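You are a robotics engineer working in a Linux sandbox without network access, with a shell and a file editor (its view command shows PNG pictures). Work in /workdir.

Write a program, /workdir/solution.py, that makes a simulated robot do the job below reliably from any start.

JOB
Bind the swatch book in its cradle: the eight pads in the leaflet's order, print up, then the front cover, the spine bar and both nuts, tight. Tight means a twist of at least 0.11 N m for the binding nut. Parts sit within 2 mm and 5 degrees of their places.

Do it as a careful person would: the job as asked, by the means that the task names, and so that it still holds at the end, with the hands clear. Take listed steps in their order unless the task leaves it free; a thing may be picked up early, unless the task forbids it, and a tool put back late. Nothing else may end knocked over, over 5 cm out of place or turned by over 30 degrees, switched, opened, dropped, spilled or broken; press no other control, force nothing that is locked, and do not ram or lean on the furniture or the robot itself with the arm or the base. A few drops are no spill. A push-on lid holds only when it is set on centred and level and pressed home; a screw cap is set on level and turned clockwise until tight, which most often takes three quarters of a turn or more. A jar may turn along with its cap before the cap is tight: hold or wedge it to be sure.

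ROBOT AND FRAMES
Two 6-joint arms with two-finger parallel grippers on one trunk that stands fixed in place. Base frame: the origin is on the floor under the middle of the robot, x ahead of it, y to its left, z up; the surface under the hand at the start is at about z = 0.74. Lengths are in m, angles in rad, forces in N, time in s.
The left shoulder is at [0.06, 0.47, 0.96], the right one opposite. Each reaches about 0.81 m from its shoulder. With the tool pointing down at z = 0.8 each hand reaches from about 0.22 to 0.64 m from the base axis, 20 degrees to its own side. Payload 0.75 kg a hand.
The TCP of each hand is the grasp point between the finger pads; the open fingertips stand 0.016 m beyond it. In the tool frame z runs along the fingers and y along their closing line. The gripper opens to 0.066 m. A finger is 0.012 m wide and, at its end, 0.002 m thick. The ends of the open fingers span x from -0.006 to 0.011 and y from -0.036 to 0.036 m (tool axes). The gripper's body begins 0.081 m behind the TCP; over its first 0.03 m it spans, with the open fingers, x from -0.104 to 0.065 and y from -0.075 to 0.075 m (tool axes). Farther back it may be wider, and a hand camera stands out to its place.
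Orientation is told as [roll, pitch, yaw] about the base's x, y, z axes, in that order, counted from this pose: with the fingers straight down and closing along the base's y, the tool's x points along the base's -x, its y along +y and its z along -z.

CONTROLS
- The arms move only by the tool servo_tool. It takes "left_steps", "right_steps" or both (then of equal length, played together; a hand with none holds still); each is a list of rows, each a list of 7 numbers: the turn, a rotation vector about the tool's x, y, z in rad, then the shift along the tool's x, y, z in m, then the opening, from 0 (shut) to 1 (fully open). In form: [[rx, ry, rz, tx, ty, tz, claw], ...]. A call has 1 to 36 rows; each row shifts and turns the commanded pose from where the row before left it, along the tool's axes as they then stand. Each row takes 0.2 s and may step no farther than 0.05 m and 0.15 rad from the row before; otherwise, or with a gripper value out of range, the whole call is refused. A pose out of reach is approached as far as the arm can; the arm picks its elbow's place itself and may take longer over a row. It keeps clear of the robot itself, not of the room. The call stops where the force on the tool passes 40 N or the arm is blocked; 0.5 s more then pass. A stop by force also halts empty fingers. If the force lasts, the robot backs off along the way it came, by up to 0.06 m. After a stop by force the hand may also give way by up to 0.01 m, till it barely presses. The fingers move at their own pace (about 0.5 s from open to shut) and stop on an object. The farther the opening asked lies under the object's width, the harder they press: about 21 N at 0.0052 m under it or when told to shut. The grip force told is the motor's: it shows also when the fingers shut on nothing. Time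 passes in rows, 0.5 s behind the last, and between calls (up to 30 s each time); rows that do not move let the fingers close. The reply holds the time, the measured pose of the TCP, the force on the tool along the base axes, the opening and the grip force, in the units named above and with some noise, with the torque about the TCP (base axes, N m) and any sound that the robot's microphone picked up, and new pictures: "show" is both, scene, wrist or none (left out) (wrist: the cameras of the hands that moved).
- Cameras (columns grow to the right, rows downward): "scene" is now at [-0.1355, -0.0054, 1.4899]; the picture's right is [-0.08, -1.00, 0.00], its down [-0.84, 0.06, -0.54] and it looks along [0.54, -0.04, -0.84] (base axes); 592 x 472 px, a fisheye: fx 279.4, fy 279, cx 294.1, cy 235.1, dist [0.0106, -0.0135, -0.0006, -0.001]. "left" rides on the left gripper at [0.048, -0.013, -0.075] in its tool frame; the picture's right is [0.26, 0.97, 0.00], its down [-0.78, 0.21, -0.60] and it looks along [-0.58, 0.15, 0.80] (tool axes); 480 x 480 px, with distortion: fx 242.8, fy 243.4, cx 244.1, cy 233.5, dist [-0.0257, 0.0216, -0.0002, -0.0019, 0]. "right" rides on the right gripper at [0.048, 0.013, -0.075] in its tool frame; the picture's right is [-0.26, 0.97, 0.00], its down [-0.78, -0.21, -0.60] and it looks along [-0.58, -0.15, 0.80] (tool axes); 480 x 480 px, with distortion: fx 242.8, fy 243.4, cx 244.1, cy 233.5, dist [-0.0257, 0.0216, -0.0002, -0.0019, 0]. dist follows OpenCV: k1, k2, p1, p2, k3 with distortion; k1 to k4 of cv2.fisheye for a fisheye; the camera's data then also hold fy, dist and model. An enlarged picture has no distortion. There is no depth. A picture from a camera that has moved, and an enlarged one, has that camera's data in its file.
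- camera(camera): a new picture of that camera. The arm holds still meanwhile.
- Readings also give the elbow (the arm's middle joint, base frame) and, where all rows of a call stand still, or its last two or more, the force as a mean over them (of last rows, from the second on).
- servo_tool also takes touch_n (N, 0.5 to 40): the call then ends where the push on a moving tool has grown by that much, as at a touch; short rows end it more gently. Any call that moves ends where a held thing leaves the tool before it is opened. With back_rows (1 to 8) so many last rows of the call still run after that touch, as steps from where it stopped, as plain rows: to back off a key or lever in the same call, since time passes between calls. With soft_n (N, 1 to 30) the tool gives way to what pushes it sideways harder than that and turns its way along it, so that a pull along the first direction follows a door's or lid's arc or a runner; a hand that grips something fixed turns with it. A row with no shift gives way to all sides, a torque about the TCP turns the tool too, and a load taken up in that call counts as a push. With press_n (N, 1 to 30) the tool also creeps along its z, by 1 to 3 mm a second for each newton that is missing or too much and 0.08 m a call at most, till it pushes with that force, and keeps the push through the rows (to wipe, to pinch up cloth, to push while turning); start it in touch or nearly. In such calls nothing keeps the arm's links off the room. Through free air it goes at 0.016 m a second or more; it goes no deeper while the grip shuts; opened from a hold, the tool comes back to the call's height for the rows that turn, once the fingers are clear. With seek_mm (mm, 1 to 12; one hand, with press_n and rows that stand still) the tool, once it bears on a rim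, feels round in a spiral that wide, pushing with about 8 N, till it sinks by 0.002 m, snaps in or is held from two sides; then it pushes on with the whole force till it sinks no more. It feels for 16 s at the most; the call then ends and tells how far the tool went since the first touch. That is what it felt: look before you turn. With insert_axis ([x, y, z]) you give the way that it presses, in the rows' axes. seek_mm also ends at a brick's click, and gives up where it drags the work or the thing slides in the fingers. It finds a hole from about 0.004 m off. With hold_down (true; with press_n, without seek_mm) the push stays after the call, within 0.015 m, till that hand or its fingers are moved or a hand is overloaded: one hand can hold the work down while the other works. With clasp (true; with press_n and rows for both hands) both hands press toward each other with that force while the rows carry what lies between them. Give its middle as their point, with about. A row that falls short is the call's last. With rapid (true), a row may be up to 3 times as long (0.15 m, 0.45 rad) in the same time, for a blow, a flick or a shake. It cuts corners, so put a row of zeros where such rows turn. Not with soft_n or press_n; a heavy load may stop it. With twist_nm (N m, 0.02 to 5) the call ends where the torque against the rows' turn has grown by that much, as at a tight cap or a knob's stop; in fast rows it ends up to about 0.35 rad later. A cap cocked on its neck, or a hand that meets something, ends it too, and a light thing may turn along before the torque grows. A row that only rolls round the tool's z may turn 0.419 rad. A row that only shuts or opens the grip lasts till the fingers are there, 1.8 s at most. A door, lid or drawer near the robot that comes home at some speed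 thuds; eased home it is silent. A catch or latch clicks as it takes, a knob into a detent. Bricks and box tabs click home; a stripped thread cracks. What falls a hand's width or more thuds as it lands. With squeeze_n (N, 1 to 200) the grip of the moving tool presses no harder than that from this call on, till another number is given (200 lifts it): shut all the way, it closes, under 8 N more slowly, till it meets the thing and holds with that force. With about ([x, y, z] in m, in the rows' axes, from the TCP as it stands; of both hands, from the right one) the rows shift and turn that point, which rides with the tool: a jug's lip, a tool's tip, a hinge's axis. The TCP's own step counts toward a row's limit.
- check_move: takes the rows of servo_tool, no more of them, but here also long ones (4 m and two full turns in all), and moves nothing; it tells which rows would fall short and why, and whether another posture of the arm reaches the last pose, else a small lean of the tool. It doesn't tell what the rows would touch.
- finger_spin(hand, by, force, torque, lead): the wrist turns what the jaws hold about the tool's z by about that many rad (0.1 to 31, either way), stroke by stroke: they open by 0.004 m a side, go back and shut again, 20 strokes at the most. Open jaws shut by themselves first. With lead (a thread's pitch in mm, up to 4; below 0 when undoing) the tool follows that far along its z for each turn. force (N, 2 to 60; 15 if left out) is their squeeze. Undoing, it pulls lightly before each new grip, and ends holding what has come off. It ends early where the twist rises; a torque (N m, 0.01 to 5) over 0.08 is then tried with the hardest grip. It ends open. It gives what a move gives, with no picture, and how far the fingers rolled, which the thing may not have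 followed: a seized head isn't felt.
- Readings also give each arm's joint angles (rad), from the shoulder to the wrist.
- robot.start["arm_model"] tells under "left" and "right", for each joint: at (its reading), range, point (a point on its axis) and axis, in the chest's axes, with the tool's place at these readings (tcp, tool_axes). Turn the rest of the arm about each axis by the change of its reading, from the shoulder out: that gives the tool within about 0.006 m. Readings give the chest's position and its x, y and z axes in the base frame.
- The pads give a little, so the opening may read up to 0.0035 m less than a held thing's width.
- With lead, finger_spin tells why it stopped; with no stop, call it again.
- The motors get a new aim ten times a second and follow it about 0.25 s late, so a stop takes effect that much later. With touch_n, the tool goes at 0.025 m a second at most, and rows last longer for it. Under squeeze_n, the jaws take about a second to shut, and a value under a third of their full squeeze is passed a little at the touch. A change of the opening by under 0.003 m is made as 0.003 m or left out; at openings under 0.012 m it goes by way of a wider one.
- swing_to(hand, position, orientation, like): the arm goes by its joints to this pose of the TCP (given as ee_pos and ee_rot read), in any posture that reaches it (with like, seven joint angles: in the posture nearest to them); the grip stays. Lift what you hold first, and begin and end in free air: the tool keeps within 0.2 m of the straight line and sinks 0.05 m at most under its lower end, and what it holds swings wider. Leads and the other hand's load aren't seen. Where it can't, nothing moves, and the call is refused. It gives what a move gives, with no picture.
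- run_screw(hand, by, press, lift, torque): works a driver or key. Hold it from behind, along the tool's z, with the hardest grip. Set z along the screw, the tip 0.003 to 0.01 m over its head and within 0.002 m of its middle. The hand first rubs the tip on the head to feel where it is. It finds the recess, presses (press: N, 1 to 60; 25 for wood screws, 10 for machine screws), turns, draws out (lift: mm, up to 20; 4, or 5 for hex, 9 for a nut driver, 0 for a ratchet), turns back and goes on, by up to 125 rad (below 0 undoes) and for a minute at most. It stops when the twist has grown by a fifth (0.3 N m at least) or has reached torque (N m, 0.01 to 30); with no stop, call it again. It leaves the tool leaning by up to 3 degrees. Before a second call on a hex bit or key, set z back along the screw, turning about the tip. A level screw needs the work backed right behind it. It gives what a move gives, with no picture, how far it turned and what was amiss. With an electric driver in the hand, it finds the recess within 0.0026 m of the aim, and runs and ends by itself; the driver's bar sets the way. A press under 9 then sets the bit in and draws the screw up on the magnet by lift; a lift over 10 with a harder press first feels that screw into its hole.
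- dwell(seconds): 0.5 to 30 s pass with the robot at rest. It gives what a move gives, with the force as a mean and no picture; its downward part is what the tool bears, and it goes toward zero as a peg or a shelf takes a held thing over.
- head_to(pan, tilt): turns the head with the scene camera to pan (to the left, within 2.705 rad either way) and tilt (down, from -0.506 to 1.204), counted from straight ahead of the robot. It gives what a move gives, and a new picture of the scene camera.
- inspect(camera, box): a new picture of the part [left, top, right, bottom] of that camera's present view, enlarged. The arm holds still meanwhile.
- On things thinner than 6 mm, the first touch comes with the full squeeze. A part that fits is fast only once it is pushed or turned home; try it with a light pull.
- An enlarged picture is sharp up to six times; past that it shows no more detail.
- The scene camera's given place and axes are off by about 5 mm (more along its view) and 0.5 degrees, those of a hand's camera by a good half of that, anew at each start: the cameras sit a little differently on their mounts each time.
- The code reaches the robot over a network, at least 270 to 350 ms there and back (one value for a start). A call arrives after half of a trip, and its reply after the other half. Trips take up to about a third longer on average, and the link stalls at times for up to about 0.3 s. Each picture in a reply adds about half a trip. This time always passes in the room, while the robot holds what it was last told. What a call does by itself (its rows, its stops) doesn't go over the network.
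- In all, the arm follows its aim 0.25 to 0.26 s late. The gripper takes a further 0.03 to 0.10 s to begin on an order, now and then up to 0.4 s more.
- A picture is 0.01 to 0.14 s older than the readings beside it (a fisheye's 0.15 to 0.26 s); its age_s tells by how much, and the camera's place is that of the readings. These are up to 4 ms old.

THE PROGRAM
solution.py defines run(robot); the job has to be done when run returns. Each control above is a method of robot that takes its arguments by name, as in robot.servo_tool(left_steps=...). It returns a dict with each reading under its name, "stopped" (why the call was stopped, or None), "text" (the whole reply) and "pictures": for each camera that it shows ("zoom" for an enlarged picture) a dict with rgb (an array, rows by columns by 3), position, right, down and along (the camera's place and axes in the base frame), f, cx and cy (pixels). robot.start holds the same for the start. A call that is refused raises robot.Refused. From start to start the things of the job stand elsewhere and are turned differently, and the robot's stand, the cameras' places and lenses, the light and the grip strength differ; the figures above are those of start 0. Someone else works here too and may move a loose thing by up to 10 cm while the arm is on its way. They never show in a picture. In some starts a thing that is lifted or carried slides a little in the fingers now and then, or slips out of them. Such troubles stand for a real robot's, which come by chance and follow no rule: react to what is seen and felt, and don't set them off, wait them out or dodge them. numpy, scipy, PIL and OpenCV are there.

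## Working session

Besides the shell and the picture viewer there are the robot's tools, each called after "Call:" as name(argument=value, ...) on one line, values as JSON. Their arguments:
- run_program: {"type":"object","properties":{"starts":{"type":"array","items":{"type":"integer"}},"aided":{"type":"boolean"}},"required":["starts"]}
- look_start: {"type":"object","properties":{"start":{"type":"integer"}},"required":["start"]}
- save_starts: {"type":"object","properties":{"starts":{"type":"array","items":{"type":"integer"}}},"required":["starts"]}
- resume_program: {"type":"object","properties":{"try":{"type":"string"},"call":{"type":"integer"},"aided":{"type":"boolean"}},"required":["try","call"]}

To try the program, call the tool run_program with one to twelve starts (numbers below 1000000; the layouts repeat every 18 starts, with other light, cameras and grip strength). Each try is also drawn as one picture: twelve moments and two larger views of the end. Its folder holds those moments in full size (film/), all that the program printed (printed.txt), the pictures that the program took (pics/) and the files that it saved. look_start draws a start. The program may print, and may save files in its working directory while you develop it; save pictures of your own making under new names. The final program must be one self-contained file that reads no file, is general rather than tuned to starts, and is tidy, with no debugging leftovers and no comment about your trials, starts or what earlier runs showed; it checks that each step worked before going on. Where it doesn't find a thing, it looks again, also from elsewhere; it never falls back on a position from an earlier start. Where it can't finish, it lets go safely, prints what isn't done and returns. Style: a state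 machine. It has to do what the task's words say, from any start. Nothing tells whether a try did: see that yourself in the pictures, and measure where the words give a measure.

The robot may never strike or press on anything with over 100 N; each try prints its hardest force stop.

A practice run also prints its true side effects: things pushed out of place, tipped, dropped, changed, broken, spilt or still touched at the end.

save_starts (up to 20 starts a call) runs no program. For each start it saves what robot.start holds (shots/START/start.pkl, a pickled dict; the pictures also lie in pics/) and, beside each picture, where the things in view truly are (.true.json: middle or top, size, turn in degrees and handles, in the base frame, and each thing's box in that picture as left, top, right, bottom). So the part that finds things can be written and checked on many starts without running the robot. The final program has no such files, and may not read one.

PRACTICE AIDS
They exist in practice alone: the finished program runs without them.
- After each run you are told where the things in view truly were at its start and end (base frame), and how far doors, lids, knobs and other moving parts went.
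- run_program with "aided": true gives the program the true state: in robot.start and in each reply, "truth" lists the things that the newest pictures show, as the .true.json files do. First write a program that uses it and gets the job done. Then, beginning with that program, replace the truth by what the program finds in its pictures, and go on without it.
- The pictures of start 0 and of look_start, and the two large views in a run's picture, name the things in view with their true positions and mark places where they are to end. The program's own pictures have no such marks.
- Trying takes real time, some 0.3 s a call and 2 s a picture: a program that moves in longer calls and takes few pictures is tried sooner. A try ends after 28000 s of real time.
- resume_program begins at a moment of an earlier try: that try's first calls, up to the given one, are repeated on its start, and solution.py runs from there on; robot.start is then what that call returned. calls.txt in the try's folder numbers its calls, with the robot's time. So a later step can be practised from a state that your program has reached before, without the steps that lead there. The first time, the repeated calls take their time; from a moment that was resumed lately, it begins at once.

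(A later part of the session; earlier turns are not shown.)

```bash
cd /workdir && cat src/g_job.py
```

```text
# ---------------------------------------------------------------- the job

NUTS = {"first nut": -POST_X, "second nut": POST_X, "first nut again": -POST_X}
PITCH = 0.0008


def shape_of(name):
    return NUT if name in NUTS else {"cover": COVER, "bar": BAR, "back": BACK}.get(name, PAD)


def distance(A, B):
    return np.linalg.norm((A - B)[:2, 3])


class Binder:
    """The state machine. Each state does one step, checks it and returns the next state."""

    TRIES = 6

    def __init__(self, robot):
        self.robot = robot
        self.arms = [Arm(robot, "left"), Arm(robot, "right")]
        self.head = Head(robot)
        self.todo = ["pads", "cover", "bar", *NUTS]
        self.parts, self.nuts, self.rails, self.misses = {}, [], [], []
        self.stacked, self.top, self.troubles, self.turns = 0.0, BACK, 0, 0.0
        self.arm = self.placer = self.seer = self.origin = self.drawn = None
        self.calibrated = self.on_post = False

    @property
    def shape(self):
        return shape_of(self.todo[0])

    def use(self, arm):
        """Makes an arm the working one, with the other out of its way."""
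        for other in self.arms:
            if other is not arm:
                other.park()
        self.arm = arm

    def done(self):
        self.parts.pop(self.todo.pop(0), None)
        self.on_post = self.todo == ["first nut again"]
        self.troubles, self.misses, self.turns = 0, [], self.turns * self.on_post
        return self.choose

    # -- looking

    def find(self):
        """Updates where the parts lie from the head's pictures; gives the names of those that are needed now and not seen."""
        if self.todo[0] == "pads":
            self.todo[:1] = self.head.read_order() or ["pads"]
        if self.todo[0] == "pads":
            return ["leaflet"]
        found = self.head.survey(self.ground())
        plates = [name for name in self.todo if name not in (*NUTS, "rest")] + ["back"] * (self.top is BACK)
        if not self.head.levelled and all(name in found for name in plates):
            found = self.head.level([name for name in plates if shape_of(name) is PAD], found, self.ground())
        for poses in found.values():
            poses.sort(key=lambda M: sum(distance(M, N) < 0.01 for N in self.misses) // 2)
        self.parts.update({name: found[name][0] for name in plates if name in found})
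        self.nuts = [M for M in found.get("nut", []) if distance(M, self.parts.get("back", np.eye(4))) > 0.09]
        if self.todo[0] in NUTS:
            return [] if self.nuts or self.on_post else ["nut"]
        return [name for name in (plates[:1] if self.calibrated else plates) if name not in found]

    def survey(self):
        self.use(None)
        if self.head.whole is None:
            self.head.turn()
        for _ in Head.AIMS:
            missing = self.find()
            note("survey", missing, {k: np.round(M[:3, 3], 3).tolist() for k, M in self.parts.items()}, [M[:3, 3] * 1e3 for M in self.nuts]); keep("plan", self.head.plan.image if self.head.plan else np.zeros((9, 9, 3)))  #DEV
            truth_all(self)  #DEV
            if not missing:
                return self.choose if self.calibrated else self.calibrate
            self.head.turn()
        raise Trouble("not found: " + ", ".join(missing))

    def sight(self, arm):
        """Finds a hand's camera from the parts in its picture, and refits the arm's errors."""
        view = arm.look()
        guesses = [self.head.plan.locate(view, np.repeat([0.012, 0.045], 3) * (0.5 if arm.sightings else 1))[0], view.pose]
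        best = 0, None, None
        for view.pose in guesses:
            names = [name for name, M in self.parts.items() if name != "back" and 0.03 < (inverse(view.pose) @ M)[2, 3] < 0.35
                     and view.shows(view.project(apply(M, shape_of(name).face))).mean() > 0.4]
            for reach in (18, 8) if names else ():
                fit = Fit([(view, shape_of(name), lambda x, M=self.parts[name]: inverse(view.pose @ small(x)) @ M) for name in names],
                          np.repeat([0.015, 0.08], 3), reach)
                view.pose = view.pose @ small(fit.x)
            support = [fit.support(k, (RIM,)) for k in range(len(names))]
            if sum(support) > best[0] and np.median(support) > 0.6:
                best = sum(support), view.pose, fit.information
        note("sight", arm.hand, best[0], None if best[1] is None else gap(arm.tool @ arm.mount, best[1]) * 1e3)  #DEV
        if best[1] is not None:
            arm.sightings.append((arm.q.copy(), *best[1:]))
            arm.refit()

    def calibrate(self):
        """Lets both hands look at the parts from several sides, to learn where they truly are."""
        before = dict(self.parts)
        for arm in self.arms:
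            self.use(arm)
            arm.sightings, arm.errors = [], 0 * arm.errors
            own = sorted((M[:3, 3] for name, M in self.parts.items() if shape_of(name) is PAD), key=lambda p: arm.inward * p[1])[:4]
            near, far = min(own, key=lambda p: p[0]), max(own, key=lambda p: p[0])
            middle, book = self.parts["bar"][:3, 3], self.parts["back"][:3, 3]
            looks = [((near + far) / 2, 0.13, 0.0, 0.6), (near, 0.1, 0.4, 0.4), (0.3 * near + 0.7 * far, 0.09, -0.6, 0.7),
                     (middle - [0.02, 0.04 * arm.inward, 0], 0.1, 0.0, 0.65), ((book + middle) / 2 - 0.08 * arm.inward * EY, 0.12, -0.5, 0.8),
                     ((near + far) / 2, 0.1, -1.2, 0.6)]
            for point, height, turn, lean in looks:
                arm.travel(frame(leaning(arm.inward * (np.pi / 2 + turn), lean), point + height * EZ))
                arm.mounted = arm.mounted or arm.measure_mount()
                if arm.mounted:
                    self.sight(arm)
            note(arm.hand, "errors", arm.errors * 1e3)  #DEV
        self.use(None)
        missing = self.find()
        note("moved", missing, {k: np.round(gap(M, self.parts[k])[[0, 1, 5]] * 1e3, 1).tolist() for k, M in before.items() if distance(M, self.parts[k]) > 0.001}); keep("plan", self.head.plan.image)  #DEV
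        if missing or any(distance(M, self.parts[name]) > 0.004 for name, M in before.items() if name != "back"):
            raise Trouble("things were moved while the hands looked at them")
        if any(len(arm.sightings) < 4 for arm in self.arms):
            raise Trouble("a hand's camera doesn't show the parts")
        self.calibrated, self.troubles = True, 0
        return self.choose

    def see(self, arm, shape, M, spread, reach, tag):
        """A part's pose by a hand's picture, looked for around M with a spread along and about its axes; None if it isn't there."""
        view, spread = arm.look(), np.array(spread)
        for other in self.arms:
            if other is not arm and other.held is not None:
                Fingers(other.width).hide(view, inverse(view.pose) @ other.tool)
        steps = [2 * sign * np.eye(6)[k] * spread for k in (1, 0, 4, 5, 2) if spread[k] > 0.001 for sign in (1, -1)]
        best = 0.0, None
        for step in [np.zeros(6)] + steps:
            N, fit = fit_part([view], shape, M @ small(step), spread, reach)
            share = 0.5 if shape is NUT else 0.25
            grade = (1 - share) * fit.support(0, (RIM,)) + share * fit.support(0, (HOLE,))
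            if grade > best[0] + 0.02:
                best = grade, N
            if grade > 0.84:
                break
        note(tag, arm.hand, gap(M, best[1] if best[1] is not None else M) * 1e3, best[0], "*" if step.any() else "", None if tag != "above" or best[1] is None else face_colour(view, shape, inverse(view.pose) @ best[1])); snap(tag, view, (shape, best[1] if best[1] is not None else M))  #DEV
        return best[1] if best[0] > 0.65 else None

    def see_held(self, reach=8):
        """Finds how the part lies in the working hand."""
        arm, shape = self.arm, self.shape
        spread = [0.002, 0.002, 0.0002, 0.005, 0.005, 1e-5] if shape is NUT else [0.003, 0.003, 0.003, 0.05, 0.05, 0.03]
        M = self.see(arm, shape, arm.tool @ arm.held, spread, reach, "held") if abs(arm.width - shape.width) < 0.005 else None
        if M is None:
            raise Trouble(f"the {self.todo[0]} has left its place in the fingers")
        arm.held = inverse(arm.tool) @ M

    def seat(self, shape, height):
        """A plate's pose on the posts with its underside at a height over the back cover."""
        return self.parts["back"] @ shift(0, POST_Y - shape.hole_y, height + shape.thickness)

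    def see_book(self, arm, top, stacked, places=(-POST_X, POST_X)):
        """Finds posts and the topmost plate of a stack as this arm sees them; True if all of them are there."""
        view, book = arm.look(), self.parts["back"]
        eye, tips = inverse(view.pose), shift(np.mean(places), POST_Y, POST_HEIGHT)
        for name in NUTS.keys() - self.todo:
            view.cover(apply(eye @ book @ shift(NUTS[name], POST_Y, stacked + NUT.thickness), NUT.hull), 3)
        if arm.held is not None:
            view.cover(apply(eye @ arm.tool @ arm.held, self.shape.hull), 3)
        lying = inverse(book) @ self.seat(top, stacked - top.thickness)
        loose = np.array([0.0006, 0.0006, 0.001, 0.02, 0.01, 0.009]) * {BACK: 0.01, BAR: 0.6}.get(top, 1)

        def place(x):
            return book @ tips @ small(x[:6]) @ inverse(tips)

        fit = Fit([(view, top, lambda x: eye @ place(x) @ lying @ small(x[6:]))]
                  + [(view, Posts(stacked, [post]), lambda x: eye @ place(x)) for post in places],
                  np.r_[0.003, 0.003, 0.0015, 0.005, 0.005, 0.015, loose], 12)
        posts = [fit.support(k + 1, (POST, TIP)) for k in range(len(places))]
        note("book", arm.hand, fit.x * 1e3, fit.support(0, (RIM,)), posts, [fit.support(k + 1, (TIP,)) for k in range(len(places))])  #DEV
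        snap("book", view, (top, place(fit.x) @ lying @ small(fit.x[6:])), (Posts(stacked, places), place(fit.x)))  #DEV
        if fit.support(0, (RIM,)) < 0.6 or min(posts) < 0.35:
            return False
        self.parts["back"], self.seer = levelled(place(fit.x) @ tips) @ inverse(tips), arm if len(places) > 1 else None
        return True

    def viewpoint(self, arm, tool):
        """A tool pose over the book, tipped up about its camera as far as it takes to have both posts well in view."""
        eye = shift((tool @ arm.mount)[:3, 3])
        tips = apply(self.parts["back"], Posts(0.0).feet + POST_HEIGHT * EZ)
        for pitch in np.arange(0.0, 0.35, 0.03):
            M = eye @ frame(rot(pitch * unit(np.cross(tool[:3, 2], EZ)))) @ inverse(eye) @ tool
            X = apply(inverse(M @ arm.mount), tips)
            if (np.abs(X[:, :2]) < 0.72 * X[:, 2:]).all():
                break
        return M

    def visit_book(self, arm, top, stacked, grasp):
        """Looks at the book from one place after another, near those for a grasp; True once it is seen as expected."""
        self.use(arm)
        arm.claw = 1.0
        for along, aside, up in ((0.0, 0.0, 0.035), (0.01, -0.012, 0.045), (-0.01, 0.008, 0.028)):
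            arm.travel(self.viewpoint(arm, self.seat(PAD, POST_HEIGHT + up) @ shift(along, aside, 0) @ grasp), 0.85)
            if self.see_book(arm, top, stacked):
                return True
        return False

    def ground(self, post=None, nuts=()):
        """What is known to stand on the table, with these loose nuts and without the nut on one post."""
        boxes = [(M, 0.022, 0.022) for M in nuts]
        for M in self.rails:
            boxes += [(M, RAIL.length, RAIL.width), (M @ shift(0, 0, REST_Z - RAIL_Z), 0.12, RAIL_PITCH)]
        if "back" in self.parts:
            boxes += [(self.parts["back"] @ shift(0, 0, 0.005), 0.18, 0.08), (self.parts["back"] @ shift(0, 0, self.stacked - 0.003), 0.15, 0.052)]
            boxes += [(self.parts["back"] @ shift(x, POST_Y, POST_HEIGHT + 0.006), 0.02, 0.02) for x in NUTS.values() if x != post]
        return Ground(TABLE_Z, boxes)

    # -- taking and leaving

    def take(self, arm, shape, M, grasp):
        """Comes down on a part that lies at about M, and grips it."""
        nut = shape is NUT
        arm.claw = arm.claw_for(shape, 0.008)
        arm.travel(shift(0, 0, 0.027) @ M @ grasp)
        N = self.see(arm, shape, M, [0.005, 0.005, 0.0002, 0.003, 0.003, 1e-5] if nut else [0.005, 0.005, 0.003, 0.015, 0.015, 0.04], 16, "above")
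        if N is not None:
            arm.hover(shift(0, 0, 0.011 if nut else 0.009) @ N @ grasp @ TOE, TOE, (0.0015, 0.003, 0.02, 0.05) if nut else (0.002, 0.004, 0.025, 0.02))
            N = self.see(arm, shape, N, [0.002, 0.002, 0.0002, 0.003, 0.003, 1e-5] if nut else [0.003, 0.003, 0.002, 0.015, 0.015, 0.02], 8, "down")
        if N is None:
            self.misses.append(M)
            raise Trouble(f"the {self.todo[0]} isn't where it was")
        arm.sink(TOE, (N @ grasp @ TOE)[2, 3])
        note("at grasp", gap(N @ grasp, arm.tool) * 1e3)  #DEV
        arm.fingers(0.0, 5, squeeze_n=200 if nut else 14)
        note("width", arm.width)  #DEV
        if abs(arm.width - shape.width) > 0.005:
            raise Trouble(f"the {self.todo[0]} isn't in the fingers")
        arm.held = inverse(arm.tool) @ N

    @staticmethod
    def release(arm, rise=0.035):
        arm.fingers(min(1.0, (arm.width + 0.014) / arm.FULL_WIDTH))
        arm.held = None
        arm.rise(rise)

    def put_down(self, goal):
        """Sets the part in the working hand down with its top at a pose."""
        arm = self.arm
        arm.travel(shift(0, 0, 0.02) @ goal @ inverse(arm.held))
        arm.hover(shift(0, 0, 0.006) @ goal, arm.held, (0.0015, 0.003, 0.03, 0.04))
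        arm.sink(arm.held, goal[2, 3] - 0.001, 0.004)
        self.release(arm)

    def choose(self):
        if SHORT[0]: shorten(self)  #DEV
        if not self.todo:
            return self.finish
        if self.todo[0] in NUTS:
            return self.screw if self.on_post else self.choose_nut
        return self.return_rest if self.todo[0] == "rest" else self.choose_plate

    def pick(self):
        self.use(self.picker)
        self.take(self.arm, self.shape, self.origin, self.grasp)
        if self.shape in (PAD, COVER) and abs(self.origin[2, 3] - self.shape.thickness - RAIL_Z) < 0.004:
            self.rails = [M for M in self.rails if distance(M, self.origin) > 0.05] + [self.origin @ shift(0, 0, -self.shape.thickness)]
        self.arm.rise(0.035)
        self.see_held(16)
        if self.shape is NUT:
            return self.set_nut if self.placer else self.relay_nut
        return self.thread if self.placer is self.arm else self.hand_over

    # -- plates

    def choose_plate(self):
        """Settles which arm picks the next plate and which one threads it, and how they grip it."""
        shape, self.origin = self.shape, self.parts[self.todo[0]]
        seats = [self.seat(shape, height + 0.003) for height in (self.stacked, POST_HEIGHT)]
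        room = max(0.0, self.origin[2, 3] - shape.thickness - REST_Z - 0.001)
        plans = []
        for arm, other in (self.arms, self.arms[::-1]):
            cost, grasp = best_grasp(arm, shape, [self.origin] + seats, min(room, 0.006))
            plans.append((cost, arm, grasp, arm, grasp))
            if cost > 5:
                (first, picking), (second, placing) = best_grasp(arm, shape, [self.origin], room, 0.05), best_grasp(other, shape, seats, 0.006)
                plans.append((first + second + 4 + 50 * (first > 9), arm, picking, other, placing))
        cost, self.picker, self.grasp, self.placer, self.placing = min(plans, key=lambda p: p[0])
        if cost > 50 and shape is PAD and self.drawn is None and self.free_rail() is not None:
            return self.draw_rest
        if np.isinf(cost):
            raise Trouble(f"the {self.todo[0]} is out of reach")
        if self.seer is not self.placer and not self.visit_book(self.placer, self.top, self.stacked, self.placing):
            raise Trouble("the book isn't as it was")
        return self.pick

    def free_rail(self):
        """An emptied rail in the same row as the next pad, nearer to the robot; None if there is none."""
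        way = -np.sign(self.origin[0, 1]) * self.origin[:3, 1]
        rails = (shift(k * RAIL_PITCH * way - PAD.thickness * EZ) @ self.origin for k in (2, 3, 1))
        return next((R for R in rails if all(distance(R, M) > 0.05 for M in self.parts.values())
                     and any(distance(R, M) < 0.11 for M in self.rails)), None)

    def slide_rest(self, arm, rail, way):
        """Grips a rest by an emptied rail and slides it over the table."""
        self.use(arm)
        _, grasp = best_grasp(arm, RAIL, [rail, shift(way) @ rail], 0.004)
        if grasp is None:
            raise Trouble("the rest is out of reach")
        arm.claw = arm.claw_for(RAIL, 0.013)
        arm.travel(shift(0, 0, 0.025) @ rail @ grasp)
        arm.hover(shift(0, 0, 0.012) @ rail @ grasp @ TOE, TOE, (0.003, 0.004, 0.03, 0.02))
        reached = arm.sink(TOE, (rail @ grasp @ TOE)[2, 3])
        snap("rail", arm.look(), (RAIL, rail))  #DEV
        if reached:
            arm.fingers(0.0, 5, squeeze_n=14)
        note("rail", reached, arm.width)  #DEV
        if not reached or abs(arm.width - RAIL.width) > 0.005:
            raise Trouble("the rest's rail isn't in the fingers")
        start = arm.tool
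        arm.glide(shift(way) @ start, 0.005, free=False)
        moved = shift((arm.tool - start)[:3, 3] * [1, 1, 0])
        note("slid", way * 1e3, gap(start, arm.tool) * 1e3, moved[:3, 3] * 1e3, arm.force)  #DEV
        self.release(arm)
        self.rails = [moved @ M if abs((inverse(rail) @ M)[0, 3]) < 0.02 else M for M in self.rails]
        return moved @ rail

    def draw_rest(self):
        """Draws a rest nearer along its row, as far as it takes to reach the next pad."""
        arm = min(self.arms, key=lambda a: np.linalg.norm(self.origin[:3, 3] - a.chain.shoulder))
        rail = self.free_rail()
        ways = [length * unit((rail - self.origin)[:3, 3] * [1, 1, 0]) for length in np.arange(0.04, 0.13, 0.01)]
        way = next((w for w in ways if best_grasp(arm, PAD, [shift(w) @ self.origin], 0.011, 0.05)[0] < 3.5), ways[-1])
        self.drawn = arm, self.slide_rest(arm, rail, way), -way
        self.todo.insert(1, "rest")
        return self.survey

    def return_rest(self):
        self.slide_rest(*self.drawn)
        self.drawn = None
        self.done()
        return self.survey

    def hand_over(self):
        """Holds the plate out between the arms, and lets the other hand take it by its free end."""
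        giver, taker, ground = self.arm, self.placer, Ground(RAIL_Z + PAD.thickness)
        places = [flat(x, y, 0.805, yaw_of(self.parts["back"])) for x in (0.34, 0.38, 0.42) for y in (-0.05, 0.0, 0.05)]
        place = min(places, key=lambda M: strain(giver, M @ inverse(giver.held), ground) + strain(taker, M @ self.placing, ground)
                    + np.hypot(M[0, 3] - 0.4, M[1, 3]))
        giver.travel(place @ inverse(giver.held))
        self.see_held()
        self.take(taker, self.shape, giver.tool @ giver.held, self.placing)
        self.release(giver)
        self.use(taker)
        self.see_held(16)
        return self.thread

    def thread(self):
        """Brings the plate's holes over the posts, lowers it onto the stack and lets go."""
        arm, shape = self.arm, self.shape
        holes = shift(0, shape.hole_y, -shape.thickness)
        for turn in (0.0, 0.0, 0.006, -0.006):
            floor, goal = self.parts["back"][2, 3], self.seat(shape, POST_HEIGHT + 0.003) @ holes @ flat(0, 0, 0, turn)
            arm.travel(shift(0, 0, 0.011) @ goal @ inverse(arm.held @ holes), 0.87)
            self.see_held(12)
            arm.hover(goal, arm.held @ holes, (0.0006, 0.002, 0.02, 0.006))
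            snap("hover", arm.look(), (shape, arm.tool @ arm.held), (Posts(0.05), self.parts["back"]))  #DEV
            sunk = arm.sink(arm.held @ holes, floor + POST_HEIGHT - 0.004, 0.005)
            self.see_held(12)
            if sunk and apply(arm.tool @ arm.held, shape.holes)[:, 2].max() - shape.thickness < floor + POST_HEIGHT - 0.0015:
                break
            arm.rise(0.03)
        else:
            raise Trouble(f"the {self.todo[0]} doesn't go on the posts")
        toes = apply(inverse(arm.held), [Fingers(arm.width).corners(Fingers.TOE, side) for side in (1, -1)])
        low = max(self.stacked, 0.004) + max(0.0, -shape.thickness - toes[:, 2].min()) + 0.001
        arm.sink(arm.held @ holes, floor + low, over=goal[:3, 3])
        note("released", ((arm.tool @ arm.held @ holes)[2, 3] - floor - self.stacked) * 1e3, (low - self.stacked) * 1e3)  #DEV
        self.release(arm, floor + POST_HEIGHT + 0.03 - arm.tool[2, 3])
        return self.check_plate

    def check_plate(self):
        """Sees that the plate has gone down on the stack."""
        stacked = self.stacked + self.shape.thickness
        if not self.visit_book(self.arm, self.shape, stacked, self.placing):
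            raise Trouble(f"the {self.todo[0]} doesn't lie on the book")
        self.stacked, self.top = stacked, self.shape
        self.done()
        return self.survey if self.todo[0] in NUTS else self.choose

    # -- nuts

    def post(self, height):
        return apply(self.parts["back"], [NUTS[self.todo[0]], POST_Y, height])

    def choose_nut(self):
        """Settles which arm takes a nut to the next post; where none reaches both, the nut goes by way of an emptied rail."""
        nut = min(self.nuts, key=lambda M: sum(distance(M, N) < 0.01 for N in self.misses) // 2)
        self.nuts = [M for M in self.nuts if M is not nut]
        ground, plans = self.ground(NUTS[self.todo[0]], self.nuts), []
        rail = min(self.rails, key=lambda M: np.hypot(M[0, 3] - 0.35, M[1, 3])) @ shift(0, 0, NUT.thickness)
        for arm in self.arms:
            for lean in np.radians([25, 33, 38, 42, 45]):
                cost, origin = best_azimuth(arm, nut[:3, 3], lean, ground)
                cost += ((lean - 0.58) / 0.2) ** 2
                for placer, point, extra in ((arm, self.post(POST_HEIGHT + 0.009), 0), (None, rail[:3, 3], 12)):
                    if np.isfinite(cost) and (placer or distance(nut, rail) > 0.02):
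                        more, goal = best_azimuth(arm, point, lean, ground)
                        plans.append((cost + more + extra, arm, origin, nut_grasp(lean), placer, goal))
        cost, self.picker, self.origin, self.grasp, self.placer, self.placing = min(plans, key=lambda p: p[0], default=[np.inf] * 6)
        if np.isinf(cost):
            self.misses += [nut, nut]
            raise Trouble("the nut is out of reach")
        note("nut plan", cost, self.picker.hand, bool(self.placer), np.degrees([np.arccos(-self.grasp[2, 2]), yaw_of(self.origin), yaw_of(self.placing)]))  #DEV
        return self.pick

    def relay_nut(self):
        self.put_down(self.placing)
        self.nuts.insert(0, self.placing)
        return self.choose_nut

    def set_nut(self):
        """Lowers the nut over the post's tip, down to the thread."""
        arm, azimuth = self.arm, yaw_of(self.placing)
        bottom = shift(0, 0, -NUT.thickness)

        def over_tip(height, back=0.0):
            return flat(*self.post(POST_HEIGHT + height), azimuth) @ shift(-back, 0, 0)

        for back in (0.03, 0.036, 0.024, 0.03, 0.02):
            arm.travel(over_tip(0.014, back) @ inverse(arm.held @ bottom), 0.87)
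            self.see_held(10)
            if not self.see_book(arm, self.top, self.stacked, [NUTS[self.todo[0]]]):
                continue
            off = trial_offset(self); self.parts["back"] = shift(off) @ self.parts["back"]  #DEV
            arm.glide(over_tip(0.014) @ inverse(arm.held @ bottom))
            arm.hover(over_tip(0.009), arm.held @ bottom, (0.001, 0.003, 0.02, 0.05), 6)
            arm.sink(arm.held @ bottom, self.post(POST_HEIGHT + 0.001)[2], 0.004, self.post(POST_HEIGHT))
            self.parts["back"] = shift(-off) @ self.parts["back"]  #DEV
            where = lambda M: ((M @ arm.held @ bottom)[:3, 3] - self.post(POST_HEIGHT)) * 1e3  #DEV
            before = where(arm.tool)
            pushed = arm.work_in(3.0)
            eased = where(arm.tool); snap("sunk", arm.look(), (NUT, arm.tool @ arm.held))  #DEV
            way = -0.015 * np.sign(NUTS[self.todo[0]]) * self.parts["back"][:3, 0]
            arm.play_rows(arm.shifts([way / 3] * 3)); aside = where(arm.tool)
            arm.play_rows(arm.shifts([-way / 3] * 3))
            note("TRIAL", arm.hand, off * 1e3, before, where(pushed), eased, aside, where(arm.tool))  #DEV
            self.release(arm, 0.03)
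            snap("left", arm.look())  #DEV
            self.on_post = True
            return self.screw
        raise Trouble("the nut doesn't go on the post")

    def centre(self, winder, end, top):
        """Sees the nut from one end of the stroke and moves that end onto it."""
        M = self.see(self.arm, NUT, flat(*winder.spots[end, :2], top, 0), [0.002, 0.002, 0.0002, 0.01, 0.01, 1e-5], 12, "nut")
        if M is not None:
            winder.spots[end, :2] = M[:2, 3]
        return M is not None

    def screw(self):
        """Turns the nut down, stroke by stroke, until it twists back hard."""
        if SKIP[0]: self.todo[:] = self.todo[:2 if self.todo[0] == "first nut" else 1]; return self.done()  #DEV
        point, ground = self.post(self.stacked + 0.0025), self.ground(NUTS[self.todo[0]], self.nuts)
        cost, lean, azimuths, arm = min(((*best_stroke(arm, point, ground), arm) for arm in self.arms), key=lambda p: p[0] + 2 * (p[3] is not self.arm))
        if np.isinf(cost):
            raise Trouble("the post is out of reach")
        note("stroke plan", arm.hand, cost, np.degrees([lean, *azimuths]))  #DEV
        self.use(arm)
        winder = Winder(arm, point, lean, azimuths)
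        arm.claw = Winder.OPEN
        arm.travel(winder.pose(0, 0.022 * EZ), 0.87)
        top, seen = self.post(self.stacked + NUT.thickness + max(0.0, 0.0047 - PITCH * self.turns))[2], []
        for lift in (0.018, 0.009, 0.004, 0.001):
            for end in (1, 0):
                winder.practise(end, lift)
                if lift > 0.005:
                    seen.append(self.centre(winder, end, top))
            if lift > 0.005 and not any(seen):
                self.on_post = False
                raise Trouble("the nut isn't on its post")
        firm = int(self.todo[0] == "first nut again")
        while firm < 2:
            if self.turns > 12:
                raise Trouble("the nut doesn't get tight")
            for _ in range(4):
                if winder.practise(0, gain=0.4):
                    break
                winder.practise(1)
            firm = firm + 1 if winder.stroke() > 0.15 else 0
            self.turns += (azimuths[0] - azimuths[1]) / (2 * np.pi)
            truth_note(self, winder)  #DEV
        arm.fingers(Winder.OPEN)
        arm.rise(0.03)
        return self.done()

    # -- ending

    def recover(self):
        """Puts back what a hand still holds, frees both hands and looks again."""
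        self.seer = None
        for arm in sorted(self.arms, key=lambda a: a is self.arm):
            if arm is self.arm and arm.held is not None and arm.width > 0.008:
                arm.rise(max(0.01, BACK_Z + POST_HEIGHT + 0.035 - arm.tool[2, 3]))
                places = [self.origin] + [M @ shift(0, 0, self.shape.thickness) for M in self.rails if self.shape is not NUT]
                self.put_down(min(places, key=lambda M: strain(arm, M @ inverse(arm.held), Ground(TABLE_Z)) + 3 * (M is not self.origin)))
            elif not arm.parked:
                self.release(arm, 0.02)
        return self.survey

    def finish(self):
        self.use(None)
        print("The book is bound.")

    def give_up(self):
        for step in (self.recover, lambda: self.use(None)):
            try:
                step()
            except (Trouble, self.robot.Refused) as trouble:
                print("While letting go:", trouble)
        print("Not done:", ", ".join(self.todo))

    def run(self, state=None):
        state = state or self.survey
        while state:
            checkpoint(self, state)  #DEV
            try:
                state = state()
            except (Trouble, self.robot.Refused) as trouble:
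                print(f"In {state.__name__}: {trouble}")
                note("TROUBLE", trouble); trouble_picture(self)  #DEV
                self.troubles += 1
                state = self.recover if self.troubles < self.TRIES else self.give_up
```

```bash
cd /workdir && cat src/e_find.py src/f_grasp.py
```

```text
# ---------------------------------------------------------------- finding the parts from the head

TABLE_Z, REST_Z, RAIL_Z, BACK_Z, RAIL_PITCH = 0.74, 0.746, 0.758, 0.765, 0.084


class Plan:
    """The table as from straight above, put together from several views; rows run along x, columns along y."""

    def __init__(self, views, z, low, high, cell):
        self.low, self.cell, self.z = np.array(low), cell, z
        x, y = np.meshgrid(np.arange(low[0], high[0], cell), np.arange(low[1], high[1], cell), indexing="ij")
        points = np.stack([x, y, np.full_like(x, z)], -1)
        total, weight = np.zeros(x.shape + (3,), np.float32), np.zeros(x.shape, np.float32)
        for view in views:
            uv = view.project(points)
            w = np.minimum(uv, np.array(view.rgb.shape[1::-1]) - 1 - uv).min(-1).astype(np.float32) * view.shows(uv)
            total += view.colours(uv) * w[..., None]
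            weight += w
        self.known = weight > 0
        self.image = total / np.maximum(weight, 1e-6)[..., None]
        seen = self.image[self.known]
        plain = seen[np.ptp(np.log(seen + 10), axis=1) < 0.35]
        self.grey = np.median(plain[plain.sum(1) > np.percentile(plain.sum(1), 30)], axis=0)
        self.image[~self.known] = self.grey

    def point(self, row, column):
        return self.low + self.cell * np.array([row, column])

    def plates(self, shapes, count):
        """For each shape, the poses at which the picture has the most of its outline."""
        image = np.sqrt(self.image + 8)
        height, width = image.shape[:2]
        side = int(np.hypot(height, width))
        found = [[] for _ in shapes]
        for yaw in np.radians(np.arange(-180, 0, 3.0)):
            c, s = np.cos(yaw), np.sin(yaw)
            A = np.array([[s, c, 0], [c, -s, 0]])
            A[:, 2] = np.array([width, height]) / 2 - A[:, :2] @ [side / 2, side / 2]
            turned = cv2.warpAffine(image, A, (side, side), flags=cv2.INTER_LINEAR | cv2.WARP_INVERSE_MAP, borderMode=cv2.BORDER_REPLICATE)
            inside = cv2.warpAffine(self.known.astype(np.uint8), A, (side, side), flags=cv2.WARP_INVERSE_MAP)
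            along, across = cv2.Sobel(turned, -1, 1, 0, scale=0.125), cv2.Sobel(turned, -1, 0, 1, scale=0.125)
            for shape, best in zip(shapes, found):
                a, b = round(shape.length / 2 / self.cell), round(shape.width / 2 / self.cell)
                long = self.edge_strength(across, (a // 2, 1))
                short = self.edge_strength(along, (1, 3 * b // 2))
                score = sum(np.roll(long, (i * b, j * a // 4), (0, 1)) for i in (1, -1) for j in (3, 1, -1, -3)) / 12
                score = inside * (score + (np.roll(short, a, 1) + np.roll(short, -a, 1)) / 6)
                if shape is BAR:
                    face = cv2.blur(turned, (3 * a // 2, b)) / np.sqrt(self.grey + 8)
                    score *= (face.min(-1) > 0.92) & (np.ptp(face, axis=-1) < 0.15)
                for v, u in zip(*np.nonzero((score > 0.45) & (score == cv2.dilate(score, np.ones((15, 15)))))):
                    column, row = A @ [u, v, 1]
                    best.append((score[v, u], *self.point(row, column), yaw))
        return [self.distinct(best, count) for best in found]

    def tint(self, colour):
        return np.log((colour + 10) / (self.grey + 10))

    def spots(self, count):
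        """Small spots that are more like brass than nearly all that lies around them."""
        tint = self.tint(self.image)
        brass = np.clip(np.minimum(tint[..., 0], tint[..., 1] + 0.05) - tint[..., 2], 0, 1.2).astype(np.float32)
        brass = cv2.GaussianBlur(brass, (0, 0), 0.003 / self.cell)
        around = np.sort([np.roll(brass, np.round(way[:2] / self.cell).astype(int), (0, 1)) for way in ring(0, 0.018, 16)[0]], axis=0)
        score = cv2.GaussianBlur(brass - around[-3], (0, 0), 1.0) * (brass > 0.4)
        peaks = np.nonzero((score > 0.1) & (score == cv2.dilate(score, np.ones((9, 9)))))
        return self.distinct([(score[r, c], *self.point(r, c), 0.0) for r, c in zip(*peaks)], count)

    def locate(self, view, spread):
        """The camera pose near the view's own at which its colours agree best with the plan's, and how well."""
        def marks(image):
            log = np.log(image + 15)
            return log - 0.7 * log.mean(-1, keepdims=True)

        rows, columns = np.nonzero(self.known[::4, ::4])
        points = np.column_stack([self.low + 4 * self.cell * np.column_stack([rows, columns]), np.full(len(rows), self.z)])
        near = view.shows(view.project(points), -40) & (unit(points - view.pose[:3, 3]) @ view.pose[:3, 2] > 0.6)
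        if near.sum() < 100:
            return view.pose, 0.0
        keep = np.flatnonzero(near)[::1 + near.sum() // 1200]
        points = points[keep]
        expected = marks(cv2.GaussianBlur(self.image, (0, 0), 1.5))[4 * rows[keep], 4 * columns[keep]]
        seen = marks(cv2.GaussianBlur(view.image, (0, 0), 3))
        random = np.random.default_rng(0)
        mean, scatter = np.zeros(6), np.diag(np.square(spread))
        for count in [500] + 11 * [120]:
            trials = random.multivariate_normal(mean, scatter, count)
            uv = view.pixels(np.array([apply(inverse(view.pose @ small(x)), points) for x in trials]))
            w = view.shows(uv)[..., None].astype(np.float32)
            a, b = cv2.remap(seen, uv.astype(np.float32), None, cv2.INTER_NEAREST), expected[None]
            a, b = [w * (m - (w * m).sum(1, keepdims=True) / (w.sum(1, keepdims=True) + 1)) for m in (a, b)]
            score = (a * b).sum((1, 2)) / np.sqrt((a * a).sum((1, 2)) * (b * b).sum((1, 2)) + 1e-6)
            best = trials[np.argsort(0.004 * np.square(trials / spread).sum(1) - score)[:16]]
            scatter = 0.3 * scatter + 0.7 * np.cov(best.T) + 0.2 * np.outer(best.mean(0) - mean, best.mean(0) - mean)
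            mean = best.mean(0)
        return view.pose @ small(mean), score.max()

    @staticmethod
    def edge_strength(gradient, window):
        g = cv2.blur(gradient, window)
        g = cv2.dilate(cv2.transform(g * g, np.ones((1, 3))), np.ones((3, 1) if window[1] == 1 else (1, 3)))
        return g / (g + 0.35 ** 2)

    @staticmethod
    def distinct(found, count):
        kept = []
        for _, x, y, yaw in sorted(found, reverse=True):
            if len(kept) < count and all(np.hypot(x - k[0], y - k[1]) > 0.012 for k in kept):
                kept.append((x, y, yaw))
        return kept


COLOURS = {"purple": (0.0, -0.64, 0.05), "blue": (-0.75, -0.14, 0.37), "green": (-0.69, -0.02, -0.52),
           "yellow": (0.5, 0.45, -0.6), "orange": (0.45, 0.03, -0.7), "red": (0.4, -0.78, -0.62),
           "pink": (0.45, 0.12, 0.33), "white": (0.53, 0.56, 0.58), "black": (-0.65, -0.6, -0.52),
           "steel": (0.23, 0.26, 0.3), "brass": (-0.1, -0.25, -1.0)}
PAD_COLOURS = list(COLOURS)[:8]


def colour_gap(tint, name):
    """How unlike a named colour a tint is; tints are logarithms of a colour over the table's."""
    d = tint - COLOURS[name]
    return np.hypot(np.linalg.norm(d - d.mean()), 0.6 * d.mean())


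def sighted(views, shape, M, reach=7):
    """Fits a flat-lying part; gives its pose, a grade from 0 to 1, and its colour."""
    views = [v for v in views if v.shows(v.project(M[:3, 3]), 0)]
    if not views:
        return M, 0.0, np.zeros(3)
    M, fit = fit_part(views, shape, M, ON_TABLE * [0.004, 0.004, 1, 1, 1, 0.04], reach)
    k = int(np.argmax([s.share for s in fit.searches]))
    colour = face_colour(views[k], shape, inverse(views[k].pose) @ M)
    if colour is None:
        return M, 0.0, np.zeros(3)
    marks = fit.support(k, (POST,)) if shape is BACK else fit.support(k, (HOLE,))
    return levelled(M), min(fit.support(k, (RIM,)) + 0.1, marks + 0.35, 1.0), colour


def bored(view, M, colour):
    """Whether a nut's face shows one colour all round a darker bore."""
    uv = view.project(apply(M, np.vstack([np.zeros(3), NUT.face])))
    tints = np.log((view.colours(uv) + 20) / (colour + 20))
    if DBG is not None and view.shows(uv).all(): DBG.append((np.round(M[:3, 3] * 1e3).astype(int).tolist(), round(float(tints[0, :2].mean()), 2), round(float(np.abs(tints[1:]).max()), 2)))  #DEV
    return view.shows(uv).all() and tints[0, :2].mean() < -0.1 and np.abs(tints[1:]).max() < 0.35


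def find_parts(plan, views, ground):
    """All parts that lie in view, as {name: [pose, ...]} with the likeliest first."""
    plates, bars = plan.plates([PAD, BAR], 18)
    seen = []
    for x, y, yaw in plates:
        M, grade, colour = max((sighted(views, PAD, flat(x, y, RAIL_Z + PAD.thickness, yaw + turn)) for turn in (0, np.pi)),
                               key=lambda s: s[1])
        name = min(PAD_COLOURS + ["black"], key=lambda n: colour_gap(plan.tint(colour), n))
        if colour_gap(plan.tint(colour), name) > 0.45:
            continue
        if name != "black":
            seen.append((name, M, grade))
            continue
        back = max((sighted(views, BACK, flat(x + dx, y, BACK_Z, yaw)) for dx in (-0.004, 0.004)), key=lambda s: s[1])
        if back[1] > 0.7:
            seen.append(("back", *back[:2]))
        else:
            seen.append(("cover", *sighted(views, COVER, flat(*M[:2, 3], RAIL_Z + COVER.thickness, yaw_of(M)))[:2]))
    for x, y, yaw in bars[:8]:
        seen.append(("bar", *sighted(views, BAR, flat(x, y, RAIL_Z + BAR.thickness, yaw))[:2]))
    eye = views[0].pose[:3, 3]
    for x, y, _ in plan.spots(20):
        heights = np.arange(TABLE_Z + 0.09, TABLE_Z - 0.0005, -0.002)
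        centres = eye + np.outer((eye[2] - heights - 0.007) / (eye[2] - plan.z), [x, y, plan.z] - eye)
        k = np.argmax(ground.under(centres) > heights - 0.001)
        M, grade, colour = sighted(views, NUT, flat(*centres[k, :2], heights[k] + NUT.thickness, 0), 5)
        if grade and colour_gap(plan.tint(colour), "brass") < 0.7 and any(bored(view, M, colour) for view in views):
            seen.append(("nut", M, grade))
    found = {}
    for name, M, grade in sorted(seen, key=lambda s: -s[2]):
        if grade > 0.7 and all(np.linalg.norm((M - N)[:2, 3]) > 0.015 for N in found.get(name, [])):
            found.setdefault(name, []).append(M)
    return found


def read_leaflet(view):
    """The pads' colours as panels 2 to 9 of the leaflet show them and the leaflet's corners in the picture, or None."""
    light = cv2.GaussianBlur(view.image.min(-1), (0, 0), 0.8)
    readings = []
    for level in np.percentile(light, 98) * np.arange(0.92, 0.6, -0.04):
        paper = cv2.morphologyEx((light > level).astype(np.uint8), cv2.MORPH_CLOSE, np.ones((5, 5)))
        paper = cv2.drawContours(paper, cv2.findContours(paper, cv2.RETR_EXTERNAL, cv2.CHAIN_APPROX_NONE)[0], -1, 1, -1)
        outlines = cv2.findContours(cv2.morphologyEx(paper, cv2.MORPH_OPEN, np.ones((31, 31))), cv2.RETR_EXTERNAL, cv2.CHAIN_APPROX_NONE)[0]
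        if not outlines:
            continue
        outline = max(outlines, key=cv2.contourArea)[:, 0]
        corners = np.float32([outline[np.argmax(outline @ way)] for way in ((-1, -1), (1, -1), (1, 1), (-1, 1))])
        if cv2.contourArea(corners) < 0.05 * light.size:
            continue
        sheet = cv2.warpPerspective(view.image, cv2.getPerspectiveTransform(corners, np.float32([[0, 0], [500, 0], [500, 400], [0, 400]])), (500, 400))
        white = np.percentile(sheet.reshape(-1, 3), 75, axis=0)
        tints = []
        for panel in range(1, 9):
            u, v = 58 + 96 * (panel % 5), 99 + 114 * (panel // 5)
            tints.append(np.log((np.median(sheet[v - 4:v + 5, u - 18:u + 19], axis=(0, 1)) + 10) / (white + 10)) + 0.5)
        gaps = np.array([[colour_gap(tint, name) for name in PAD_COLOURS] for tint in tints])
        panels, colours = linear_sum_assignment(gaps)
        readings.append((gaps[panels, colours].max(), [PAD_COLOURS[k] for k in colours], corners))
    best = min(readings, key=lambda r: r[0], default=None)
    return best[1:] if best and best[0] < 0.4 else None


class Head:
    """The scene camera. Its axes, levelled on the pads, are the table's axes for everything else."""

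    AIMS = [(-0.1, 0.8), (0.1, 0.7), (-0.3, 0.9)]

    def __init__(self, robot):
        self.robot, self.error, self.turns, self.levelled = robot, np.eye(4), 0, False
        self.whole = self.leaflet = self.plan = None

    def turn(self):
        """Takes the next of its aims."""
        pan, tilt = self.AIMS[self.turns % len(self.AIMS)]
        self.turns += 1
        self.whole = View(self.robot.head_to(pan=pan, tilt=tilt)["pictures"]["scene"])

    def zoom(self, point, half):
        size = np.array(self.whole.rgb.shape[1::-1])
        u, v = np.clip(self.whole.project(np.array(point, float)), half, size - half).astype(int).tolist()
        view = View(self.robot.inspect(camera="scene", box=[u - half, v - half, u + half, v + half])["pictures"]["zoom"])
        view.pose = self.whole.pose @ self.error @ inverse(self.whole.pose) @ view.pose
        if self.leaflet is not None:
            view.cover(self.leaflet @ view.pose[:3, :3], 3)
        return view

    def read_order(self):
        view = self.zoom([0.8, 0.02, 0.87], 100)
        reading = read_leaflet(view)
        if reading:
            self.leaflet = view.rays(reading[1])
            return reading[0]
        return None

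    def survey(self, ground):
        self.views = [self.zoom([0.49, y, 0.76], 70) for y in (0.24, -0.07, -0.38)]
        return self.find(ground)

    def find(self, ground):
        self.plan = Plan(self.views, 0.762, (0.22, -0.6), (0.82, 0.5), 0.002)
        return find_parts(self.plan, self.views, ground)

    def level(self, names, found, ground):
        """Levels the camera on the named pads, and finds the parts anew."""
        for _ in range(2):
            self.tilt([found[name][0] for name in names if name in found])
            found = self.find(ground)
        self.levelled = True
        return found

    def tilt(self, pads):
        """Corrects the camera's height and tilt so that pads on their rails come out at their true size."""
        eye = self.views[0].pose[:3, 3].copy()
        H, g = np.diag(1 / np.square([0.008, 0.01, 0.01])), np.zeros(3)
        for M in pads:
            N, _ = fit_part([v for v in self.views if v.shows(v.project(M[:3, 3]), 30)], PAD, M, np.array([0.03] * 3 + [0.01, 0.01, 0.04]), 4)
            lever = np.array([1, N[1, 3] - eye[1], eye[0] - N[0, 3]]) / 0.001
            H += np.outer(lever, lever)
            g += lever * (M[2, 3] - N[2, 3]) / 0.001
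        x = np.linalg.solve(H, g)
        change = shift(eye) @ small([0, 0, x[0], x[1], x[2], 0]) @ shift(-eye)
        self.error = inverse(self.whole.pose) @ change @ self.whole.pose @ self.error
        self.leaflet = self.leaflet @ change[:3, :3].T
        for view in self.views:
            view.pose = change @ view.pose


# ---------------------------------------------------------------- choosing grasps

TOE = shift(Fingers.TOE)
UNDERSIDE = np.array([[x, side * y, z] for side in (1, -1) for x, y, z in (
    (-0.103, 0.021, -0.095), (-0.07, 0.021, -0.085), (-0.045, 0.02, -0.075), (-0.03, 0.075, -0.081))])
OPEN_FINGERS = np.array([[x, side * y, z] for side in (1, -1) for x, y, z in ((0.0, 0.02, 0.015), (-0.006, 0.024, 0.0), (0.01, 0.02, 0.015))])


class Ground:
    """How high things stand on the table: boxes given by the pose of their top face, their length and their width."""

    def __init__(self, level, boxes=()):
        self.level, self.boxes = level, [(inverse(levelled(M)), np.array([length, width]) / 2, M[2, 3]) for M, length, width in boxes]

    def under(self, points, near=0.0):
        height = np.full(len(points), self.level)
        for back, half, top in self.boxes:
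            height = np.where((np.abs(apply(back, points)[:, :2]) < half + near).all(1), np.maximum(height, top), height)
        return height

    def clearance(self, points, near):
        return (points[:, 2] - self.under(points, near)).min()


def plate_grasp(shape, end, offset, lean, side, room):
    """The tool's pose in a plate's axes, gripping its long edges with the fingers pointing along end * x.

    offset is from the middle toward the hand, side tips the wrist toward -y, and room is what is free under the plate."""
    R = leaning(0 if end > 0 else np.pi, lean, end * side)
    drop = (shape.width * np.cos(side) + shape.thickness * abs(np.sin(side))) * abs(np.sin(side))
    depth = min(max(0.0035, shape.thickness + 0.002 - drop / 2), shape.thickness + room - drop - 0.0005)
    if depth < min(0.003, 0.8 * shape.thickness):
        return None
    down = unit(R[2, 1] * R[:, 1] - EZ)
    toe = np.array([-end * offset, 0, -shape.thickness / 2]) + down * (depth - shape.thickness / 2 + drop / 2) / np.cos(side)
    return frame(R, toe) @ inverse(TOE)


def nut_grasp(lean, depth=0.01):
    """The tool's pose in a nut's axes; x is the way the fingers lean."""
    return frame(leaning(0, lean), -depth * EZ) @ inverse(TOE)


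def strain(arm, tool, ground):
    """A cost for a tool pose: how near it is to the arm's limits, and its housing to the things on the table."""
    clear = ground.clearance(apply(tool, UNDERSIDE), 0.012)
    if clear < 0.001:
        return np.inf
    q = arm.joints_for(tool, 0.001)
    margin = arm.margin(q)
    if margin < 0.012:
        return np.inf
    straight = max(0.0, 0.9 - q[2] + arm.chain.crook) / 0.15
    return (max(0.0, 0.09 - margin) / 0.025) ** 2 + straight ** 2 + (max(0.0, 0.02 - clear) / 0.01) ** 2


def best_grasp(arm, shape, poses, room, nearest=0.0):
    """The cost and the grasp that suit an arm best for a plate at all of these poses, no nearer to its middle than given."""
    sides = (0, 3, 6, 10, 14, 18) if shape.width < 0.03 else (0, 3, 6, 8)
    options = sorted(((side * np.sqrt(shape.width) / 0.9) ** 2 + ((offset - 0.03) / 0.022) ** 2 + ((lean - 30) / 12) ** 2, offset, lean, side)
                     for offset in shape.grips if offset >= nearest for lean in (24, 30, 35, 39, 43, 47, 52) for side in sides)
    end = np.sign(arm.inward * poses[0][1, 0])
    toward = np.sign(poses[0][:3, 1] @ (poses[0][:3, 3] - arm.chain.shoulder))
    best, ground = (np.inf, None), Ground(RAIL_Z + PAD.thickness)
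    for cost, offset, lean, side in options:
        if cost >= best[0]:
            break
        grasp = plate_grasp(shape, end, offset, np.radians(lean), np.radians(toward * side), room)
        for M in poses if grasp is not None else ():
            if cost < best[0]:
                cost += strain(arm, M @ grasp, ground)
        if grasp is not None and cost < best[0]:
            best = cost, grasp
            chosen = offset, lean, side  #DEV
    note("  grasp", arm.hand, len(poses), best[0], chosen if best[1] is not None else None)  #DEV
    return best


def best_azimuth(arm, point, lean, ground):
    """The cost and the nut's axes that suit an arm best for a nut whose top is at a point."""
    options = []
    for degrees in range(-30, 121, 5):
        M = flat(*point, arm.inward * np.radians(degrees))
        tool = M @ nut_grasp(lean)
        crowded = sum(ground.clearance(apply(tool, OPEN_FINGERS), near) < 0 for near in (0.0, 0.004, 0.008))
        options.append((strain(arm, tool, ground) + 3 * crowded + ((degrees - 70) / 60) ** 2, M))
    return min(options, key=lambda o: o[0])


def best_stroke(arm, point, ground):
    """The cost, the lean, and the first and last azimuth of the best clockwise swing with the fingertips at a point."""
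    azimuths = np.sort(arm.inward * np.radians(np.arange(-10, 111, 2.0)))[::-1]
    best = np.inf, None, None
    for lean in np.radians([25, 33, 40, 46, 50, 54]):
        tools = [flat(*point, a) @ nut_grasp(lean, 0.0) for a in azimuths]
        costs = np.array([strain(arm, tool, ground) for tool in tools])
        rolls = np.array([arm.joints_for(tool, 0.001)[5] for tool in tools])
        for count in (24, 20, 16, 13, 11, 9, 7):
            for k in range(len(azimuths) - count):
                part = slice(k, k + count + 1)
                cost = costs[part].max() + 40 * (24 / count - 1) / 3 + ((lean - 0.58) / 0.2) ** 2
                if cost < best[0] and np.ptp(rolls[part]) < 2:
                    best = cost, lean, azimuths[[k, k + count]]
    return best


class Winder:
    """Turns a nut on its post by swinging the leaning hand to and fro about it. End 0 is where a stroke begins."""

    OPEN = 0.52

    def __init__(self, arm, point, lean, azimuths):
        self.arm, self.grasp, self.azimuths = arm, nut_grasp(lean, 0.0), azimuths
        self.spots, self.leads = np.array([point, point]), np.zeros((2, 3))
        self.twists = []

    def pose(self, share, offset):
        weights = np.array([1 - share, share])
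        return flat(*(weights @ self.spots + offset), weights @ self.azimuths) @ self.grasp

    def swing(self, end, lift):
        """Swings to one end with the fingertips lifted by so much; gives the shift by which they miss their place."""
        arm = self.arm
        shares = np.linspace(1 - end, end, 2 + int(np.ptp(self.azimuths) / 0.115))[1:]
        if arm.follow([arm.joints_for(self.pose(share, self.leads[end] + lift * EZ)) for share in shares], 0.04, free=False, squeeze_n=200):
            raise Trouble(f"the {arm.hand} arm met something")
        return self.spots[end] + lift * EZ - (arm.tool @ TOE)[:3, 3]

    def practise(self, end, lift=0.0, gain=0.7):
        """Swings with open fingers and makes up for the miss in later swings; True if they stand well."""
        self.arm.claw = self.OPEN
        miss = self.swing(end, lift)
        if end == 1:
            self.twists.append(self.twist())
        self.leads[end] = np.clip(self.leads[end] + gain * np.clip(miss, -0.005, 0.005), -0.012, 0.012)
        note("  practise", end, lift, miss * 1e3, self.leads[end] * 1e3, self.twist())  #DEV
        return np.hypot(*miss[:2]) < 0.002 and abs(miss[2]) < 0.0015

    def twist(self):
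        """The torque against a clockwise turn about the post, with what the joints' friction adds."""
        arm = self.arm
        return (arm.moment + np.cross(arm.tool[:3, 3] - self.spots[1], arm.force))[2]

    def stroke(self):
        """Grips and turns; gives by how much the twist lay over that of the earlier swings."""
        self.arm.claw = 0.0
        miss = self.swing(1, -0.001)
        note("  stroke", len(self.twists), miss * 1e3, self.arm.force, self.arm.moment, self.twist(), self.arm.width)  #DEV
        if abs(self.arm.width - NUT.width) > 0.005:
            raise Trouble("the nut isn't in the fingers")
        self.twists.append(self.twist())
        return self.twists[-1] - np.median(self.twists[:max(4, len(self.twists) - 5)][-20:])
```

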